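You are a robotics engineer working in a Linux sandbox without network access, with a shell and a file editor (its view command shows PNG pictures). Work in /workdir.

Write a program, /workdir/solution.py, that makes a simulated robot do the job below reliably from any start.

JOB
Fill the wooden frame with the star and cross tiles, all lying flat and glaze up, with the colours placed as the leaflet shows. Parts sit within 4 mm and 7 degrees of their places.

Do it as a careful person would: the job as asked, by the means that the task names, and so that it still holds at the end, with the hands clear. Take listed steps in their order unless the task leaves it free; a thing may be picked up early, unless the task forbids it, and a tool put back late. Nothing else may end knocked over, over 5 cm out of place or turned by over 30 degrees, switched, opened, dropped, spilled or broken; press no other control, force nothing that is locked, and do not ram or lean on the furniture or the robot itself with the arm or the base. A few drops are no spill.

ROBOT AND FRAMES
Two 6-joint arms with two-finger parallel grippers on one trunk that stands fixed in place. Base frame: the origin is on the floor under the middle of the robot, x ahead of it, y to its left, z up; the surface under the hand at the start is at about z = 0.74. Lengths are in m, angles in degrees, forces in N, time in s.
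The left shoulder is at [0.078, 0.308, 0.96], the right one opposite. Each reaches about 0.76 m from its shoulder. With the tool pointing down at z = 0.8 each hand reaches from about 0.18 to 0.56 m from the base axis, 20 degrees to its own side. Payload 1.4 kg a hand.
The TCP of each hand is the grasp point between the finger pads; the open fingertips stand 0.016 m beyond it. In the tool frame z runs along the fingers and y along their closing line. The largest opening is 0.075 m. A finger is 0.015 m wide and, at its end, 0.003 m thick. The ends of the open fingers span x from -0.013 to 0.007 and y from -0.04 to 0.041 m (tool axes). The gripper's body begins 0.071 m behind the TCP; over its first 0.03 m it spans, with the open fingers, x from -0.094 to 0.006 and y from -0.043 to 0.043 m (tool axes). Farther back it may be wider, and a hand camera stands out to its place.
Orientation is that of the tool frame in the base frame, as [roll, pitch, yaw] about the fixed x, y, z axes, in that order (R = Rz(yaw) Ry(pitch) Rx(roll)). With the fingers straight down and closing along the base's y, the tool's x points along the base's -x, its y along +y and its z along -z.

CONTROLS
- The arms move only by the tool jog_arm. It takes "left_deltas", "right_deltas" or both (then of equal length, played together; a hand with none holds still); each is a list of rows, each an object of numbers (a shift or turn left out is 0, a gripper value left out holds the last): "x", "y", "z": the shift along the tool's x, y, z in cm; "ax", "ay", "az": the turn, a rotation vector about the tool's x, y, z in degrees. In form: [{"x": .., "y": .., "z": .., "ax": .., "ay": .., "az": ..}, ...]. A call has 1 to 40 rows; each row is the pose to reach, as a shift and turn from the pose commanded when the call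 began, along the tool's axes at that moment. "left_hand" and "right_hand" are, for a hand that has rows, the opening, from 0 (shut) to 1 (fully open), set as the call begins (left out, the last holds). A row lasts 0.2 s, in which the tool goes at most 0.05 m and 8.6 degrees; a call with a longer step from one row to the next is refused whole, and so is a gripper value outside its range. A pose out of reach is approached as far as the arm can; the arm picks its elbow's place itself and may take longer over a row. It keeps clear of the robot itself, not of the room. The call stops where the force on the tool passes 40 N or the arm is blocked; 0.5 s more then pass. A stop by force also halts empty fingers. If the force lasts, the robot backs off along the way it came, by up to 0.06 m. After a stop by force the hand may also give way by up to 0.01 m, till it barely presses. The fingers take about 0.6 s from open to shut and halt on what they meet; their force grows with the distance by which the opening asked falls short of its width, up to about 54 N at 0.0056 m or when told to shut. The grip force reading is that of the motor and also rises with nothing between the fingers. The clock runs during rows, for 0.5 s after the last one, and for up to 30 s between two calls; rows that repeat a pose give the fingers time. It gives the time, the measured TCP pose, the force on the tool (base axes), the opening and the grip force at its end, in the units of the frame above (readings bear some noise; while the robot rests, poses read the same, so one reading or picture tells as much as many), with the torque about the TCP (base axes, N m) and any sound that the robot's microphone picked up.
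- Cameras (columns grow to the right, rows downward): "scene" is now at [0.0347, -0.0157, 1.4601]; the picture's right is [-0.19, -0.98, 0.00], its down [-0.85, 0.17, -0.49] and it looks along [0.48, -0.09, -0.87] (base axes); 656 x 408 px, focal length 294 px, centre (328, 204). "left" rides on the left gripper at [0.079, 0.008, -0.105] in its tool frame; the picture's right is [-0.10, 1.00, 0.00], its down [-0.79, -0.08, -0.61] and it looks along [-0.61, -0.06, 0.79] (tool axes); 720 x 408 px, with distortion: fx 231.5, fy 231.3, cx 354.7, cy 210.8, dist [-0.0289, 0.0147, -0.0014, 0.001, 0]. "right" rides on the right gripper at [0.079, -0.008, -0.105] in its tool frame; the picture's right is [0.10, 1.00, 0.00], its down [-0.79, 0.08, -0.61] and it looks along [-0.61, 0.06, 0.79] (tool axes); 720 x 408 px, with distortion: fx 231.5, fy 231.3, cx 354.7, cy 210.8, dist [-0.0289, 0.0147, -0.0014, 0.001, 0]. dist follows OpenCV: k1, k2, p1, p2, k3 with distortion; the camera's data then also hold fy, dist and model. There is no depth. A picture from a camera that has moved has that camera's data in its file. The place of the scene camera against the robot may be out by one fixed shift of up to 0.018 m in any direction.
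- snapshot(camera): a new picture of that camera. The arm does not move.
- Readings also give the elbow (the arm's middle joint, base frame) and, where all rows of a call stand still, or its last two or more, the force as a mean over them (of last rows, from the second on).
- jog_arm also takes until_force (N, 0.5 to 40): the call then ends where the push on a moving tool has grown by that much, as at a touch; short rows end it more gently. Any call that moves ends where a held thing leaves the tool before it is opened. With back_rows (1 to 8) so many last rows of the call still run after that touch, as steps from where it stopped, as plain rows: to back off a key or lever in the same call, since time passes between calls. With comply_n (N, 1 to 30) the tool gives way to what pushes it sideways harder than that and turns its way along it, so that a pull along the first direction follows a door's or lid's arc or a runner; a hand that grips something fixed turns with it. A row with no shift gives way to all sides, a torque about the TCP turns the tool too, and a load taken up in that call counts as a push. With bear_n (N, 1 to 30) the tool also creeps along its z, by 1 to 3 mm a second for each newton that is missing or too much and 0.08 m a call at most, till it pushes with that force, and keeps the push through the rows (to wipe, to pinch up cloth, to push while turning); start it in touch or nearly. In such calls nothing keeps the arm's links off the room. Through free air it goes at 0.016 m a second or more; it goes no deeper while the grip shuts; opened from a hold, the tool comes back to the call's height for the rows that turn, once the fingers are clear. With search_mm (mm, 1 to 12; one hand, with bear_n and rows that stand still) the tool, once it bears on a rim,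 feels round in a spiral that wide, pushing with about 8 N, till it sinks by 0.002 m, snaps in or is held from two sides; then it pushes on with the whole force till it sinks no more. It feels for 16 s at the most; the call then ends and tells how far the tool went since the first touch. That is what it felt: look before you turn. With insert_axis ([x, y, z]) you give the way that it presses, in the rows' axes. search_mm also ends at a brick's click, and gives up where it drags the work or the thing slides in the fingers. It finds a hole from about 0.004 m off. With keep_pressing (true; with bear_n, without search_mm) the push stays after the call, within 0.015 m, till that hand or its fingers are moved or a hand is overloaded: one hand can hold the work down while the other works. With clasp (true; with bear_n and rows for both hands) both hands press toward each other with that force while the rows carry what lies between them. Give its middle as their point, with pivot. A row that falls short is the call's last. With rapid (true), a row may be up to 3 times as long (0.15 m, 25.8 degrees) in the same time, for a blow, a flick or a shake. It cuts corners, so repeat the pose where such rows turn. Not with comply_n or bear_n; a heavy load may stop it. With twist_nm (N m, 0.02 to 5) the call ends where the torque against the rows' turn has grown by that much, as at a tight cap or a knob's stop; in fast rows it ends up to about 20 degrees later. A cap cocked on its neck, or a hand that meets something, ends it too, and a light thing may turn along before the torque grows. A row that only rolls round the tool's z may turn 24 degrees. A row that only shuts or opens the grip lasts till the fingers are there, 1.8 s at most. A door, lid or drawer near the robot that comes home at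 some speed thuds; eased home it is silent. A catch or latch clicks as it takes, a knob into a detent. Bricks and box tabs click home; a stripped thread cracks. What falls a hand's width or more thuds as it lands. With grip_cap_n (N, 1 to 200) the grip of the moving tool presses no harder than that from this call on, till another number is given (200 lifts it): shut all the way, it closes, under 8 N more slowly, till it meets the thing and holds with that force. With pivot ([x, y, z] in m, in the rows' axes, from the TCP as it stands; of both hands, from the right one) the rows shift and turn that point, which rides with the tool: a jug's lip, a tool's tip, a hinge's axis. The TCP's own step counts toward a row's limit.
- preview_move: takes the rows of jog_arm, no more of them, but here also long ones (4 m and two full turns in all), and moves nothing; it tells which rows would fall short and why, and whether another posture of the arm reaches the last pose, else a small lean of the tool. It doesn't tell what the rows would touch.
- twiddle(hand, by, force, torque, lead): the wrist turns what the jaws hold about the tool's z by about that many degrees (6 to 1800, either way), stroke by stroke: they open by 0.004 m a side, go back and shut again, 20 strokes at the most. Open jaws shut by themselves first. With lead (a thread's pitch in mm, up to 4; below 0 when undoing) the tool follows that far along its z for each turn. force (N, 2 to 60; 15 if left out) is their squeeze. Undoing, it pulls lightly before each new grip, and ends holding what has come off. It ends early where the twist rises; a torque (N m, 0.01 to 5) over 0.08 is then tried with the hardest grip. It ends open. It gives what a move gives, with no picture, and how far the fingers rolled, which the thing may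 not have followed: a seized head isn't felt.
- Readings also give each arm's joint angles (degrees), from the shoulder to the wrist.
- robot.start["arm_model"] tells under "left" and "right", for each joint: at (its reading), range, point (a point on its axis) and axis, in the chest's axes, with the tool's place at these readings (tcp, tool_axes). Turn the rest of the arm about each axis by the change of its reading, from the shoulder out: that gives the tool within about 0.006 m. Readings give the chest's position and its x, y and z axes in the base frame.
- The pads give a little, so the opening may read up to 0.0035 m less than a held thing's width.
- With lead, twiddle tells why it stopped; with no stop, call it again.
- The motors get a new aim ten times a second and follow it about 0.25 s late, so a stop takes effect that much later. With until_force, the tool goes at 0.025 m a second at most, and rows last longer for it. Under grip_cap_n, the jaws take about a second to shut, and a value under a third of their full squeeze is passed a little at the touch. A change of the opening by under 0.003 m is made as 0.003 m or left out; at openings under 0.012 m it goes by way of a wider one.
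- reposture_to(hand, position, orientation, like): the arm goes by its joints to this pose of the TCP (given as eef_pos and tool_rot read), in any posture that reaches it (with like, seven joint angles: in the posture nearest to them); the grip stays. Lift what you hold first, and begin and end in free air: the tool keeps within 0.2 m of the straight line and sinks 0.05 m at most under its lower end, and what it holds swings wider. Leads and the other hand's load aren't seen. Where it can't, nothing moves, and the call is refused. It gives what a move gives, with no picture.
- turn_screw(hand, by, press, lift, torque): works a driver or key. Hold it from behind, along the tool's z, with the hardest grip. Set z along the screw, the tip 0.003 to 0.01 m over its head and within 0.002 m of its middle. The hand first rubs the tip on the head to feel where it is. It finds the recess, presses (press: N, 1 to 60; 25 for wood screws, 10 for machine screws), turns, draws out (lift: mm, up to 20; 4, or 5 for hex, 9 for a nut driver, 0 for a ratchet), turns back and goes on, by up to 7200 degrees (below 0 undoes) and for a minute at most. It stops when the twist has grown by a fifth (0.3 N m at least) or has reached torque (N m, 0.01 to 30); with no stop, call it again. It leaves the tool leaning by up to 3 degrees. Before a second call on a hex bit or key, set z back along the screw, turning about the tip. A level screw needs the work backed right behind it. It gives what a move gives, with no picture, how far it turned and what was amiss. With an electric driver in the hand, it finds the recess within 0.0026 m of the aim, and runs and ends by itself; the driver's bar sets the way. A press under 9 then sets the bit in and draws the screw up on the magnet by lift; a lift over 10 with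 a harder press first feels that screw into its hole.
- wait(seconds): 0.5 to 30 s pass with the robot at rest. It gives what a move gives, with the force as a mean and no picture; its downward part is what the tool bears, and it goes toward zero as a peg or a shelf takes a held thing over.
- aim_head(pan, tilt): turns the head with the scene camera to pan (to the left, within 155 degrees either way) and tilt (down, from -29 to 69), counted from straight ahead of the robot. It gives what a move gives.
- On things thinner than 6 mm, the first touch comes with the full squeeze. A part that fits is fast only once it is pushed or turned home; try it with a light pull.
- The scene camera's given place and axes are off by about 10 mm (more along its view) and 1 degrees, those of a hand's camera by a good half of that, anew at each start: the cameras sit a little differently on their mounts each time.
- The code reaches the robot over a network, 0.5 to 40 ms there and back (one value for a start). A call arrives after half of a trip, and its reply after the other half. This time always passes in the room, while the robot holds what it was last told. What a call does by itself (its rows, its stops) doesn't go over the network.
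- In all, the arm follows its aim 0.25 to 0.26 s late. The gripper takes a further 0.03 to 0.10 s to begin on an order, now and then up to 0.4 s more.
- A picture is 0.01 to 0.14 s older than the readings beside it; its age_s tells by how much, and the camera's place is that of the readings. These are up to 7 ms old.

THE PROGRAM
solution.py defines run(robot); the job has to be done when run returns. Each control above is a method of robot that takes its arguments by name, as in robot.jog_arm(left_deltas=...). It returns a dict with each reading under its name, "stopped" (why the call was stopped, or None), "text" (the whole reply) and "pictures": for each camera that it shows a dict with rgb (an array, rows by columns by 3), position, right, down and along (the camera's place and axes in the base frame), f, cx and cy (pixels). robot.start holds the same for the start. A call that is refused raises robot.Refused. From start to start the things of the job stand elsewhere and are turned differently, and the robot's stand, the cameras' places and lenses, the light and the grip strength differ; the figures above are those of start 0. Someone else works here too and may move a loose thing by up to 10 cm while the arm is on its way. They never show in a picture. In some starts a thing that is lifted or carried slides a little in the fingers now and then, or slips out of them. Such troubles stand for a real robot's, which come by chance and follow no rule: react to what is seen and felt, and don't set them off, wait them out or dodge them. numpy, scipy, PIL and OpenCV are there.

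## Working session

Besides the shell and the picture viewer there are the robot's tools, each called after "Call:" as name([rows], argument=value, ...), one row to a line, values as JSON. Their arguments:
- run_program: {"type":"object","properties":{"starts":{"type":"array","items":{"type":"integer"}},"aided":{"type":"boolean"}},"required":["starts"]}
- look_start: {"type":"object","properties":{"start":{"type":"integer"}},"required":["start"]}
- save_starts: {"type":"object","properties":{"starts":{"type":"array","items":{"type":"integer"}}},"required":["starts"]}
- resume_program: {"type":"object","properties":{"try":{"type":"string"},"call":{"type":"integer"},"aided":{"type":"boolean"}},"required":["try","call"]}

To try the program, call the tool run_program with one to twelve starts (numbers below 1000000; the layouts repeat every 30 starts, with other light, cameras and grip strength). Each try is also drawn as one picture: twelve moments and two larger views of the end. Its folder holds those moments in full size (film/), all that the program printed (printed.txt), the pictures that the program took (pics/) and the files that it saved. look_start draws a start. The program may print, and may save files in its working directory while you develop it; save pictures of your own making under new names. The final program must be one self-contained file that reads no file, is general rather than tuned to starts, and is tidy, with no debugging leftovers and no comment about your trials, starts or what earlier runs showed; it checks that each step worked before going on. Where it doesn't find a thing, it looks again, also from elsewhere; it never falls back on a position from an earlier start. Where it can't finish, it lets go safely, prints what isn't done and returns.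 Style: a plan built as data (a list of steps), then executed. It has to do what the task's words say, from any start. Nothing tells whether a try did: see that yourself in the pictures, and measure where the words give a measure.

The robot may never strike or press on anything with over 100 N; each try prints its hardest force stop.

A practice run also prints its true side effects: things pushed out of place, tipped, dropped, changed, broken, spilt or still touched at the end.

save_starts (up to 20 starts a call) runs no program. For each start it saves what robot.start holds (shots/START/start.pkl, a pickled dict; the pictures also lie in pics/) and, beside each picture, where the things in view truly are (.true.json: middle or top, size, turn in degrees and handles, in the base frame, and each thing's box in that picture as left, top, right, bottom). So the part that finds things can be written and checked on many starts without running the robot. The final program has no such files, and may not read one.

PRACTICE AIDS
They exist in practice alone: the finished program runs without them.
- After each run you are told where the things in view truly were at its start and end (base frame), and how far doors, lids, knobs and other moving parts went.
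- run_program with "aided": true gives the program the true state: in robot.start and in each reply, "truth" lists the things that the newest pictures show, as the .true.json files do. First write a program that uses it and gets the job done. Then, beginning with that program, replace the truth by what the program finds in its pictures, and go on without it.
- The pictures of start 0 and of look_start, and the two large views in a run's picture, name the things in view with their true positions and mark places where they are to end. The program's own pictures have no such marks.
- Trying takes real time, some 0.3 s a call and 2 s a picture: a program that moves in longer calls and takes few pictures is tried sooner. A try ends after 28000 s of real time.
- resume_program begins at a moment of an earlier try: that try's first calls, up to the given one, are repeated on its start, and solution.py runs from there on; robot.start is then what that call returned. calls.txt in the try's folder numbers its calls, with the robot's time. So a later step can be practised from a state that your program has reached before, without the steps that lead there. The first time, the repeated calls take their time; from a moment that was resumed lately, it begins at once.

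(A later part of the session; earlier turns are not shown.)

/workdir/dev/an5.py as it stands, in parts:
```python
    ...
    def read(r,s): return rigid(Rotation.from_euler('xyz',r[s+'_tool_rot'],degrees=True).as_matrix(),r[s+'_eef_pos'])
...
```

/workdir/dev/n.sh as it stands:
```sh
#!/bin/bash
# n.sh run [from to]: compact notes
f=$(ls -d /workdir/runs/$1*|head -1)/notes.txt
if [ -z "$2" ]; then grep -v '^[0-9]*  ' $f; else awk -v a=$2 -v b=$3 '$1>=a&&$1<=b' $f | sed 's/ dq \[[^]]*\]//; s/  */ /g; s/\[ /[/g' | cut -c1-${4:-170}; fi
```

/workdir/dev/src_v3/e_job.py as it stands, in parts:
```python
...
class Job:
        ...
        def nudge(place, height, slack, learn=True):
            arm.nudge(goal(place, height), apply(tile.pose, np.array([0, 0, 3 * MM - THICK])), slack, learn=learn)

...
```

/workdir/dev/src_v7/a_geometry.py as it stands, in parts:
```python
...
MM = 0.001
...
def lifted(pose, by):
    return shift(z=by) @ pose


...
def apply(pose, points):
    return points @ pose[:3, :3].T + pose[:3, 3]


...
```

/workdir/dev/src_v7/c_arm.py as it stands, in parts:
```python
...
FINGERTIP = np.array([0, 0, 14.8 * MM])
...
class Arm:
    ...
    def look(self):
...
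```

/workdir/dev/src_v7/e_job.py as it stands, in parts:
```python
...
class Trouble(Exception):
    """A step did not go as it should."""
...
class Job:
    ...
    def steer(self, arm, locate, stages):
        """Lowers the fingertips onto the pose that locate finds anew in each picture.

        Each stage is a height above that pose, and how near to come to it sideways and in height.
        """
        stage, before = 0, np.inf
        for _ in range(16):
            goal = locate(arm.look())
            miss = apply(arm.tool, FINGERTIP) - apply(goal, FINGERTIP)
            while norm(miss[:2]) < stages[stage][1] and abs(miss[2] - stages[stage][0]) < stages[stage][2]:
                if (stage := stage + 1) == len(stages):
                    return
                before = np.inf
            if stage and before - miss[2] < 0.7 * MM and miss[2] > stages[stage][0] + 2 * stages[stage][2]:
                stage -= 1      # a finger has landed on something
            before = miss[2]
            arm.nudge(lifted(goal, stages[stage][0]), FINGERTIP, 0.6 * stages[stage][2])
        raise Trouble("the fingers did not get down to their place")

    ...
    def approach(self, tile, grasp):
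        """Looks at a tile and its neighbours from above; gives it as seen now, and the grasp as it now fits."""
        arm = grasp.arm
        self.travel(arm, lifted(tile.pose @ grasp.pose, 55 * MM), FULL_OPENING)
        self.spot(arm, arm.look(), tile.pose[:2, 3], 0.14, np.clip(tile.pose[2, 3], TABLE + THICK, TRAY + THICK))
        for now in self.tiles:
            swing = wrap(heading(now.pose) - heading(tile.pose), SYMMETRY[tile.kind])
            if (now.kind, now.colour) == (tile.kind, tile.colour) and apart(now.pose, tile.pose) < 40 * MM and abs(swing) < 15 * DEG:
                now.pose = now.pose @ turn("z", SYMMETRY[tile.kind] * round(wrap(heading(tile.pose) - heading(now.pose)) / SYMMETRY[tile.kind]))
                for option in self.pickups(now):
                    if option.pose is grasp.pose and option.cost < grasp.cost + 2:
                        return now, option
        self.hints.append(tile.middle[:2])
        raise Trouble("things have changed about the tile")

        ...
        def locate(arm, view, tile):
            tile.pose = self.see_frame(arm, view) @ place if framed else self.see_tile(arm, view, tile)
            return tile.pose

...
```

```bash
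cd /workdir; for x in "42 478 502" "45 398 420" "49 343 365"; do set -- $x; echo "== $1 $2"; dev/n.sh 027_start$1 $2 $3 190 | cut -c1-150; done
```

```text
== 42 478
478 move r 3 want [0.4 0.0 0.0 0.5 0.8 0.2] err [-0.1 -0.1 0.3 -0.2 0.3 0.2] rtz [-0.7 -1.4 -0.5] bias [-0.1 -0.2 -0.5 -0.1 -0.0 -0.1]
479 tile (474 -381 759.3 -169.9) sc 0.77 seen 1.00 OFF [0.3 4.2 -0.5 0.5 -0.9 -0.7]
480 move r 3 want [0.0 0.0 0.0 0.2 -1.3 -0.7] err [-0.2 -0.1 0.2 -0.2 0.0 0.1] rtz [-0.0 -1.1 -0.1] bias [0.1 -0.2 -0.8 0.0 -0.0 -0.2]
481 tile (475 -381 759.1 -170.0) sc 0.77 seen 1.00 OFF [-0.2 0.9 1.2 -0.6 -0.4 -0.0]
482 move r 3 want [0.6 0.0 0.0 0.1 1.2 0.6] err [0.0 -0.2 -0.1 -0.0 -0.1 -0.4] rtz [1.0 0.3 1.8] bias [0.1 0.2 -0.8 0.0 0.0 -0.0]
483 tile (475 -381 759.2 -169.9) sc 0.77 seen 1.00 OFF [-1.2 1.3 2.6 0.7 -0.8 0.2]
484 move r 3 want [0.0 -1.0 0.0 1.2 -0.2 0.2] err [-0.0 0.7 -0.3 0.3 -0.1 -0.0] rtz [-2.0 0.1 -4.0] bias [0.1 -0.1 -0.5 -0.1 0.0 0.0]
485 tile (475 -381 759.4 -170.0) sc 0.77 seen 1.00 OFF [1.5 -0.1 5.8 0.1 -1.6 0.0]
486 move r 3 want [-0.2 -0.3 2.1 -3.2 -0.7 -0.2] err [-0.0 0.2 -1.2 0.4 0.0 -0.1] rtz [5.2 -0.5 2.9] bias [0.1 -0.2 0.1 -0.3 0.0 0.1]
487 tile (475 -382 759.3 -170.0) sc 0.76 seen 1.00 OFF [-4.2 1.1 3.2 0.4 0.2 0.2]
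488 move r 3 want [0.0 0.5 0.0 0.6 0.2 0.2] err [0.1 -0.4 0.5 -0.8 -0.0 -0.0] rtz [1.8 0.7 1.1] bias [0.1 -0.0 -0.3 0.1 0.0 0.1]
489 tile (475 -381 758.7 -170.0) sc 0.74 seen 1.00 OFF [-3.8 1.4 2.5 0.7 -0.2 0.0]
490 move r 3 want [0.0 0.4 0.0 0.6 0.1 0.0] err [0.1 -0.0 0.4 -0.2 0.1 -0.0] rtz [-2.0 0.4 -1.6] bias [0.1 -0.0 -0.7 0.2 -0.0 0.1]
491 tile (475 -381 758.9 -170.0) sc 0.76 seen 1.00 OFF [1.1 0.4 -1.9 0.4 -1.4 0.1]
492 move r 3 want [-0.6 0.0 0.0 -0.2 -1.7 -0.5] err [0.3 -0.1 0.2 0.0 0.2 -0.1] rtz [-1.2 1.3 -0.2] bias [-0.0 -0.0 -1.0 0.2 -0.1 0.1]
493 tile (475 -382 759.0 -170.1) sc 0.74 seen 1.00 OFF [0.6 -3.4 -0.9 -1.1 -0.7 0.6]
494 move r 3 want [-0.5 0.0 0.0 -0.3 -0.4 0.1] err [0.0 -0.2 -0.4 0.1 -0.1 0.1] rtz [3.0 0.6 2.7] bias [-0.0 1.1 -0.6 0.1 -0.0 0.1]
495 tile (475 -382 758.8 -170.0) sc 0.75 seen 1.00 OFF [-3.5 1.3 2.4 -1.1 0.0 -0.1]
496 move r 3 want [0.0 0.4 0.0 0.5 0.1 -0.2] err [0.1 0.8 0.3 -0.2 -0.0 -0.0] rtz [-4.2 0.5 -6.5] bias [-0.0 0.7 -0.9 0.2 -0.0 0.1]
497 tile (475 -382 759.0 -170.0) sc 0.75 seen 1.00 OFF [2.0 -0.8 -6.6 -1.7 -1.4 0.1]
498 move r 3 want [0.4 -2.2 2.2 -1.9 1.0 0.5] err [-0.1 1.1 -1.3 0.2 0.2 -0.1] rtz [4.1 -1.2 -3.0] bias [0.0 0.1 -0.3 0.2 -0.1 0.2]
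499 tile (476 -380 759.5 -169.9) sc 0.77 seen 1.00 OFF [-1.3 4.9 -4.5 0.1 -0.2 -0.3]
500 move r 3 want [0.0 -0.5 0.0 1.1 -1.2 -0.3] err [-0.1 0.3 0.4 -0.2 0.0 0.1] rtz [-2.1 -0.9 -3.1] bias [0.0 -0.0 -0.7 0.3 -0.1 0.1]
500 TROUBLE in steer the fingers did not get down to their place sc 0.77
501 move r 8 want [0.0 0.0 0.0 0.0 0.0 0.0] err [-0.1 0.0 0.0 -0.1 0.1 0.1] rtz [0.3 -0.7 -0.2] bias [0.0 -0.0 -0.7 0.3 -0.1 0.1]
== 45 398
398 move l 3 want [0.0 -0.4 0.0 -0.6 -0.1 0.2] err [-0.0 0.4 -0.3 0.5 -0.3 -0.2] rtz [-1.9 0.7 -1.9] bias [-0.0 -0.3 0.5 -0.0 -0.1 0.1]
399 tile (592 349 763.4 28.9) sc 0.75 seen 0.70 OFF [-2.2 1.9 7.9 0.1 0.6 0.1]
400 move l 3 want [0.0 0.0 0.0 -0.6 0.2 0.0] err [-0.0 -0.2 0.3 -0.2 0.0 -0.1] rtz [-0.1 -0.4 0.4] bias [-0.0 0.1 0.1 0.1 -0.1 0.1]
401 tile (591 349 763.6 28.9) sc 0.72 seen 0.71 OFF [0.9 0.5 8.3 -0.2 0.0 0.0]
402 move l 3 want [0.0 1.0 0.0 -0.6 0.2 -0.1] err [0.0 -0.3 -0.2 0.1 0.0 -0.1] rtz [1.4 0.2 2.8] bias [-0.0 0.2 0.4 0.0 -0.1 0.1]
403 tile (591 349 763.6 29.6) sc 0.63 seen 0.69 OFF [1.7 -0.4 2.9 -0.5 0.2 -0.6]
404 move l 3 want [0.0 0.3 0.0 0.2 0.0 -0.6] err [0.0 -0.2 -0.2 0.1 0.0 0.2] rtz [1.5 0.4 2.7] bias [-0.0 0.3 0.6 -0.0 -0.1 0.0]
405 tile (592 349 763.3 29.2) sc 0.70 seen 0.69 OFF [0.6 -0.4 3.4 -0.6 0.3 0.2]
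406 move l 3 want [0.0 -0.9 0.0 0.8 -0.0 0.2] err [0.1 0.6 0.3 0.1 -0.1 -0.1] rtz [-4.3 0.7 -6.7] bias [-0.0 0.0 0.3 -0.1 -0.1 0.1]
407 tile (592 350 763.6 28.9) sc 0.75 seen 0.71 OFF [-3.9 1.9 2.2 -0.1 1.2 0.5]
408 move l 3 want [0.0 -0.9 0.0 -0.3 0.1 0.6] err [-0.0 0.7 0.0 0.1 0.2 -0.0] rtz [-3.2 -1.0 -6.3] bias [-0.0 -0.3 0.3 -0.1 -0.2 0.1]
409 tile (592 349 763.6 28.8) sc 0.73 seen 0.70 OFF [-3.5 1.5 3.7 -0.1 1.0 0.0]
410 move l 3 want [0.0 -0.7 0.0 -0.3 -0.1 0.0] err [0.0 0.0 0.2 0.0 -0.2 -0.1] rtz [-1.4 1.1 -1.0] bias [-0.0 -0.3 0.0 -0.1 -0.1 0.1]
411 tile (592 350 763.5 28.8) sc 0.79 seen 0.72 OFF [-1.4 0.9 9.6 -0.2 0.2 0.2]
412 move l 3 want [0.0 1.2 0.0 -1.3 0.1 0.2] err [-0.0 -0.3 -0.3 0.5 0.1 0.1] rtz [0.6 -0.4 3.6] bias [-0.0 -0.2 0.3 -0.4 -0.1 0.0]
413 tile (592 350 763.5 29.0) sc 0.72 seen 0.68 OFF [1.0 0.1 3.4 -0.2 0.1 -0.3]
414 move l 3 want [0.0 0.4 0.0 -0.1 0.1 -0.4] err [-0.0 -0.6 0.5 -0.3 -0.1 0.3] rtz [0.6 0.3 3.4] bias [-0.0 0.1 -0.1 -0.2 -0.1 -0.1]
415 tile (592 349 763.6 28.9) sc 0.69 seen 0.69 OFF [1.3 0.1 3.1 -0.3 0.0 -0.1]
416 move l 3 want [0.0 -0.9 0.0 1.0 0.2 -0.2] err [-0.0 0.7 -0.1 -0.2 -0.1 0.1] rtz [-1.1 0.2 -5.2] bias [-0.0 -0.2 -0.1 -0.1 -0.1 -0.2]
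417 tile (592 349 763.5 28.8) sc 0.74 seen 0.70 OFF [-1.7 1.3 5.1 -0.1 0.5 -0.1]
418 move l 3 want [0.0 -0.6 0.0 -0.0 0.1 -0.1] err [-0.0 0.5 -0.1 0.0 -0.1 0.1] rtz [-1.0 0.2 -3.4] bias [-0.0 -0.4 -0.1 -0.1 -0.0 -0.2]
418 TROUBLE in steer the fingers did not get down to their place sc 0.74
419 move l 8 want [0.0 0.0 0.0 0.0 0.0 0.0] err [-0.0 0.1 -0.2 0.2 -0.1 -0.0] rtz [0.1 0.2 0.3] bias [-0.0 -0.4 -0.1 -0.1 -0.0 -0.2]
== 49 343
343 move r 3 want [0.0 -0.5 0.0 -0.4 0.3 -0.4] err [-0.0 0.3 0.0 -0.6 -0.1 -0.2] rtz [1.7 0.1 -2.2] bias [-0.0 -0.2 0.4 -0.2 -0.0 -0.1]
344 tile (616 -325 762.6 79.6) sc 0.59 seen 0.70 OFF [0.4 -2.3 8.1 -0.2 -0.5 0.2]
345 move r 3 want [0.0 0.9 0.0 -0.2 0.1 0.2] err [0.1 -0.6 0.2 -0.2 0.3 -0.1] rtz [1.8 -0.4 4.2] bias [-0.0 0.1 0.1 -0.1 -0.1 -0.0]
346 tile (616 -324 762.9 79.0) sc 0.60 seen 0.66 OFF [-0.6 -4.1 4.6 -0.5 -0.4 0.7]
347 move r 3 want [0.0 0.5 0.0 0.5 -0.3 0.8] err [0.1 -0.3 -0.2 -0.4 0.1 -0.4] rtz [3.8 -0.2 3.9] bias [-0.0 0.2 0.4 0.1 -0.2 0.2]
348 tile (617 -323 763.0 79.0) sc 0.60 seen 0.68 OFF [-0.6 -4.2 4.5 -0.6 -0.8 0.4]
349 move r 3 want [0.0 -0.8 0.0 1.5 -0.3 0.5] err [-0.1 0.4 0.3 -0.2 -0.4 -0.2] rtz [-1.9 0.5 -4.7] bias [-0.0 0.0 0.1 0.2 -0.0 0.3]
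350 tile (617 -324 762.8 79.4) sc 0.59 seen 0.68 OFF [1.0 3.9 5.1 1.0 -1.3 -0.4]
351 move r 3 want [0.0 -0.6 0.0 -0.4 0.4 -0.5] err [0.1 0.5 -0.2 0.5 -0.0 0.3] rtz [-2.9 0.9 -3.7] bias [-0.0 -0.2 0.3 0.0 0.0 0.1]
352 tile (617 -325 762.9 79.5) sc 0.52 seen 0.69 OFF [0.8 2.8 6.2 0.8 -0.9 -0.3]
353 move r 3 want [0.0 -0.4 0.0 -0.3 0.3 -0.3] err [-0.1 0.2 0.1 -0.1 -0.2 0.0] rtz [-0.7 0.1 -2.2] bias [-0.0 -0.3 0.3 0.1 0.1 0.1]
354 tile (617 -325 762.8 79.8) sc 0.57 seen 0.69 OFF [0.4 0.9 8.6 0.3 -0.8 -0.5]
355 move r 3 want [0.0 1.0 0.0 -1.0 0.1 -0.5] err [-0.0 -0.6 0.3 0.0 0.3 0.1] rtz [0.3 -1.1 3.7] bias [-0.0 -0.0 -0.0 0.1 -0.0 0.1]
356 tile (617 -325 762.5 79.7) sc 0.57 seen 0.67 OFF [-0.9 -1.4 5.0 -0.1 -0.4 0.0]
357 move r 3 want [0.0 0.6 0.0 -0.1 -0.3 0.1] err [0.1 -0.7 0.3 -0.1 0.1 0.1] rtz [1.1 0.7 4.8] bias [-0.0 0.4 -0.4 0.1 -0.1 0.0]
358 tile (617 -324 762.4 79.6) sc 0.60 seen 0.67 OFF [-0.9 -1.2 5.1 -0.1 -0.6 0.1]
359 move r 3 want [0.0 -0.6 0.0 0.7 -0.3 0.2] err [0.1 0.4 -0.0 -0.1 0.1 0.2] rtz [-0.7 0.5 -3.5] bias [-0.0 0.1 -0.4 0.2 -0.1 -0.0]
360 tile (617 -324 762.8 79.6) sc 0.60 seen 0.68 OFF [-0.4 1.1 5.2 0.5 -0.8 -0.2]
361 move r 3 want [0.0 -0.6 0.0 0.2 -0.1 -0.2] err [0.0 0.6 -0.1 0.5 -0.1 -0.1] rtz [-3.9 0.5 -4.8] bias [-0.0 -0.1 -0.4 -0.1 -0.1 0.0]
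362 tile (617 -324 762.8 79.7) sc 0.58 seen 0.70 OFF [0.3 4.1 5.5 1.1 -0.9 0.0]
363 move r 3 want [0.0 -0.5 0.0 -0.5 0.3 -0.0] err [-0.0 0.4 -0.1 0.5 0.1 -0.2] rtz [-3.0 -0.6 -3.4] bias [-0.0 -0.4 -0.4 -0.3 -0.1 0.1]
363 TROUBLE in steer the fingers did not get down to their place sc 0.58
364 move r 8 want [0.0 0.0 0.0 0.0 0.0 0.0] err [-0.0 -0.2 0.2 -0.3 -0.1 -0.0] rtz [1.1 0.1 0.9] bias [-0.0 -0.4 -0.4 -0.3 -0.1 0.1]
```

```bash
cd /workdir; for x in "39 596 650" "41 356 409"; do set -- $x; echo "== $1 $2"; dev/n.sh 027_start$1 $2 $3 220 | grep -v " move\| held" | sed 's/frame ([^)]*) b([^)]*)//; s/seen [0-9.]*//' | cut -c1-110; done; dev/n.sh 027_start30 165 190 220 | grep -v " move" | sed 's/frame ([^)]*) b([^)]*)//; s/seen [0-9.]*//' | cut -c1-110
```

```text
== 39 596
598 INSERT (-32 -64 0.0 0.0) aside [-1.3 1.7] q [-60 57 64 50 86 -20]
600  sc 0.65  OFF [-8.3 9.0 33.7 1.5 1.2 -0.3] miss 12.9 T[-8.0 8.9 33.5 2.0]
602  sc 0.64  OFF [-1.4 1.6 20.2 0.4 1.1 0.3] miss 2.6 T[-1.8 1.3 20.5 0.0]
604  sc 0.63  OFF [0.2 0.1 16.9 0.7 0.6 0.2] miss 0.4 T[-0.5 0.6 16.5 0.0]
606  sc 0.63  OFF [0.1 0.3 16.6 -0.5 -0.3 0.1] miss 0.2 T[-0.5 0.6 16.5 2.0]
608  sc 0.64  OFF [-1.6 1.7 17.2 -0.1 -0.1 -0.0] miss 2.3 T[-0.8 1.5 16.5 1.0]
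610  sc 0.64  OFF [-0.7 1.6 17.0 -0.2 -0.1 0.1] miss 1.7 T[-0.8 1.5 16.5 2.0]
612  sc 0.65  OFF [-2.7 3.4 17.5 -0.1 0.4 -0.0] miss 4.4 T[-2.3 3.2 16.5 1.0]
614  sc 0.64  OFF [-0.4 0.8 22.3 -0.9 -0.2 -0.1] miss 0.7 T[-0.5 0.6 21.5 2.0]
616  sc 0.63  OFF [0.3 -0.1 17.1 -0.8 -0.1 -0.1] miss 0.5 T[0.7 -0.1 16.5 2.0]
618  sc 0.64  OFF [0.3 -0.2 17.0 -0.9 -0.1 -0.0] miss 0.6 T[0.7 -0.1 16.5 2.0]
620  sc 0.65  OFF [0.0 2.5 18.1 0.0 0.1 0.2] miss 2.7 T[-0.1 2.8 17.5 2.0]
622  sc 0.64  OFF [0.6 2.8 17.4 0.1 -0.1 -0.1] miss 2.9 T[0.9 3.0 16.5 2.0]
624  sc 0.65  OFF [-3.8 4.9 18.2 0.6 0.9 0.1] miss 6.5 T[-3.8 4.9 17.5 0.0]
626  sc 0.64  OFF [-4.6 3.4 18.5 -0.3 0.9 -0.1] miss 5.9 T[-4.5 3.7 18.5 0.0]
628  sc 0.65  OFF [-3.2 1.9 19.4 -0.3 0.5 -0.2] miss 3.9 T[-3.0 2.0 19.5 1.0]
630  sc 0.64  OFF [-0.2 -1.0 16.7 -0.8 0.0 -0.2] miss 1.3 T[-0.0 -1.3 16.5 2.0]
632  sc 0.64  OFF [-0.5 -0.6 16.8 -0.6 0.1 -0.1] miss 1.0 T[-0.3 -0.4 16.5 2.0]
634  sc 0.64  OFF [-2.6 1.5 17.4 -0.2 0.8 -0.0] miss 3.2 T[-2.7 1.0 16.5 1.0]
636  sc 0.64  OFF [0.2 0.6 21.5 -0.6 0.0 -0.2] miss 0.6 T[0.4 0.8 20.5 2.0]
638  sc 0.64  OFF [1.8 0.3 17.2 -0.3 -0.4 -0.2] miss 2.0 T[1.6 0.1 16.5 2.0]
640  sc 0.64  OFF [1.8 0.0 17.2 -0.5 -0.4 -0.4] miss 2.2 T[1.6 0.1 16.5 2.0]
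642  sc 0.64  OFF [-0.4 2.3 20.9 -0.2 -0.1 0.3] miss 2.5 T[-0.1 2.8 20.5 1.0]
644  sc 0.66  OFF [-1.9 4.3 21.0 0.3 0.3 0.5] miss 5.1 T[-1.6 4.4 20.5 1.0]
646  sc 0.64  OFF [0.9 1.6 17.0 -0.2 -0.1 -0.4] miss 2.1 T[1.1 2.1 16.5 1.0]
648  sc 0.65  OFF [0.8 1.3 16.9 -0.2 -0.0 0.1] miss 1.5 T[1.4 1.1 16.5 1.0]
649 TROUBLE in enter the tile does not go into its slot sc 0.65
== 41 356
357 INSERT (-32 64 0.0 0.0) aside [-2.3 -0.0] q [-43 42 91 46 92 -13]
359  sc 0.67  OFF [-9.5 -0.5 38.2 1.5 1.1 1.7] miss 10.6 T[-10.9 -0.2 38.5 1.0]
361  sc 0.67  OFF [-2.9 -1.6 22.9 0.7 0.0 -0.2] miss 3.3 T[-3.6 -0.9 22.5 1.0]
363  sc 0.68  OFF [-0.4 -1.9 20.4 0.8 -0.2 -0.0] miss 1.8 T[-1.5 -1.5 20.5 1.0]
365  sc 0.66  OFF [-1.4 -0.4 20.6 1.3 -0.0 -0.0] miss 1.4 T[-1.9 0.5 20.5 1.0]
367  sc 0.68  OFF [-2.2 0.5 17.3 1.1 1.0 -0.1] miss 2.7 T[-3.0 1.3 17.5 0.0]
369  sc 0.68  OFF [-2.6 0.9 18.2 0.3 0.2 -0.0] miss 2.8 T[-3.0 1.3 17.5 1.0]
371  sc 0.66  OFF [-3.9 1.3 17.9 0.3 0.2 -0.1] miss 4.2 T[-5.2 1.9 18.5 1.0]
373  sc 0.67  OFF [-2.2 0.2 19.6 0.0 -0.4 0.0] miss 2.1 T[-4.0 1.1 20.5 2.0]
375  sc 0.66  OFF [-0.9 -0.6 15.7 -0.1 -0.4 0.0] miss 1.0 T[-2.9 0.3 16.5 2.0]
377  sc 0.68  OFF [-0.9 -0.7 15.6 -0.2 -0.3 0.1] miss 1.2 T[-2.9 0.3 16.5 2.0]
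379  sc 0.67  OFF [-0.5 -1.4 20.7 -0.2 -0.6 -0.0] miss 1.5 T[-1.5 -1.5 19.5 2.0]
381  sc 0.66  OFF [0.7 -2.2 17.4 -0.5 -0.6 -0.2] miss 2.6 T[-0.3 -2.2 17.5 2.0]
383  sc 0.66  OFF [1.2 -2.3 17.4 -0.4 -0.4 0.4] miss 3.0 T[0.7 -2.1 17.5 2.0]
385  sc 0.66  OFF [-0.8 -0.2 18.9 0.4 -0.2 0.4] miss 1.0 T[-1.7 -0.5 18.5 2.0]
387  sc 0.68  OFF [1.1 0.0 16.9 0.3 -0.2 0.3] miss 1.2 T[0.3 -0.1 16.5 2.0]
389  sc 0.68  OFF [1.2 0.1 16.9 0.2 -0.3 0.1] miss 1.3 T[0.3 -0.1 16.5 2.0]
391  sc 0.67  OFF [-1.9 -0.7 20.1 0.1 0.2 0.2] miss 2.2 T[-2.7 -0.7 19.5 2.0]
393  sc 0.66  OFF [-2.7 -1.1 18.2 -0.0 0.9 -0.1] miss 3.1 T[-3.6 -0.9 17.5 2.0]
395  sc 0.68  OFF [-2.6 -1.1 18.1 0.2 1.0 0.1] miss 3.1 T[-3.6 -0.9 17.5 1.0]
397  sc 0.67  OFF [-0.9 -1.4 18.9 0.1 -0.2 -0.2] miss 1.7 T[-2.7 -0.7 19.5 1.0]
399  sc 0.67  OFF [1.1 -2.0 15.7 -0.0 -0.4 -0.1] miss 2.4 T[-0.5 -1.3 16.5 2.0]
401  sc 0.66  OFF [1.1 -2.1 15.8 0.1 -0.4 0.1] miss 2.4 T[-0.5 -1.3 16.5 2.0]
403  sc 0.68  OFF [0.8 -0.1 20.5 0.9 -0.2 -0.0] miss 0.9 T[0.3 -0.1 19.5 2.0]
405  sc 0.68  OFF [-1.5 -0.3 20.7 0.6 0.2 0.1] miss 1.6 T[-1.7 -0.5 19.5 1.0]
407  sc 0.67  OFF [-1.6 -0.6 16.7 -0.3 0.9 -0.4] miss 2.1 T[-2.7 -0.7 16.5 2.0]
408 TROUBLE in enter the tile does not go into its slot sc 0.67
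165 tile (465 -316 757.1 -94.7) sc 0.70  OFF [-0.6 -0.0 -0.3 -0.4 0.9 -0.1]
167 held [-0.7 0.2 0.2 1.0 -1.1 -0.0] sc 0.74  op 29.6 
168 INSERT (0 96 0.0 -90.0) aside [-0.0 -1.0] q [43 53 71 53 92 50]
170 held [-0.6 0.0 0.2 1.1 -1.4 -0.3] sc 0.64  op 29.6 
170  sc 0.70  OFF [5.5 -1.2 39.3 0.1 -1.6 0.5] miss 6.2 T[6.2 -3.1 42.5 1.0]
172 held [-0.6 0.0 0.2 1.2 -1.6 -0.3] sc 0.67  op 29.6 
172  sc 0.68  OFF [0.2 0.4 25.5 0.2 -0.3 0.4] miss 0.7 T[1.0 -1.7 28.5 1.0]
174 held [-0.6 0.0 0.2 1.1 -1.5 -0.4] sc 0.64  op 29.6 
174  sc 0.67  OFF [-1.3 2.1 9.5 0.1 -0.4 -0.3] miss 2.5 T[-1.2 0.1 12.5 1.0]
174 SEAT lowest 1.3 snug [-1.1 0.0]
176 held [-0.6 0.1 0.2 1.1 -1.2 -0.4] sc 0.63  op 29.6 
176  sc 0.70  OFF [-2.7 2.9 6.3 0.2 0.2 -0.0] miss 4.0 T[-2.3 0.9 9.5 1.0]
178 held [-0.6 0.2 0.2 1.1 -1.2 -0.4] sc 0.61  op 29.6 
178  sc 0.72  OFF [-2.8 3.4 5.8 0.3 0.1 -0.1] miss 4.5 T[-2.3 0.9 9.5 1.0]
180 held [-0.7 0.2 0.2 1.2 -1.3 -0.4] sc 0.62  op 29.6 
180  sc 0.72  OFF [-2.9 3.4 5.7 0.4 -0.0 -0.2] miss 4.6 T[-2.3 0.9 9.5 1.0]
182 held [-0.6 0.1 0.2 1.2 -1.3 -0.4] sc 0.60  op 29.6 
182  sc 0.69  OFF [-2.9 2.7 6.1 0.3 0.1 -0.2] miss 4.2 T[-2.3 0.9 9.5 1.0]
184 held [-0.6 0.2 0.2 1.1 -1.1 -0.3] sc 0.64  op 29.6 
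184  sc 0.72  OFF [-3.0 3.3 5.8 0.3 0.2 -0.4] miss 4.6 T[-2.3 0.9 9.5 1.0]
186 held [-0.7 0.1 0.2 1.2 -1.4 -0.6] sc 0.60  op 29.6 
186  sc 0.71  OFF [-3.0 3.1 5.7 0.4 -0.1 -0.4] miss 4.5 T[-2.3 0.9 9.5 1.0]
186 TROUBLE in seat the tile does not go down in its slot sc 0.71
188 SET DOWN (465 -316 757.1 -94.7)
190 held [-0.7 0.2 0.2 1.4 -1.2 -0.6] sc 0.67  op 29.6 
```

```bash
cd /workdir; python3 - <<'E'
p='src/e_job.py';s=open(p).read()
old=s[s.index("        stage, before = 0, np.inf\n"):s.index('        raise Trouble("the fingers did not get down to their place")')]
new='''        stage, heights = 0, []
        for leniency in np.linspace(1, 1.5, 20):
            goal = locate(arm.look())
            miss = apply(arm.tool, FINGERTIP) - apply(goal, FINGERTIP)
            while np.all([norm(miss[:2]), abs(miss[2] - stages[stage][0])] < leniency * np.array(stages[stage][1:])):
                if (stage := stage + 1) == len(stages):
                    return
                heights = []
            heights.append(miss[2] - stages[stage][0])
            if stage and len(heights) > 2 and heights[-1] > max(heights[-3] - MM, 2 * stages[stage][2]):
                stage -= 1      # a finger has landed on something
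            arm.nudge(lifted(goal, stages[stage][0]), FINGERTIP, 0.6 * stages[stage][2])
'''
s=s.replace(old,new)
s=s.replace("option.cost < grasp.cost + 2:","option.cost < 1.5 * grasp.cost + 2.5:")
open(p,'w').write(s)
E
./build.sh
```

```text
(no output)
```

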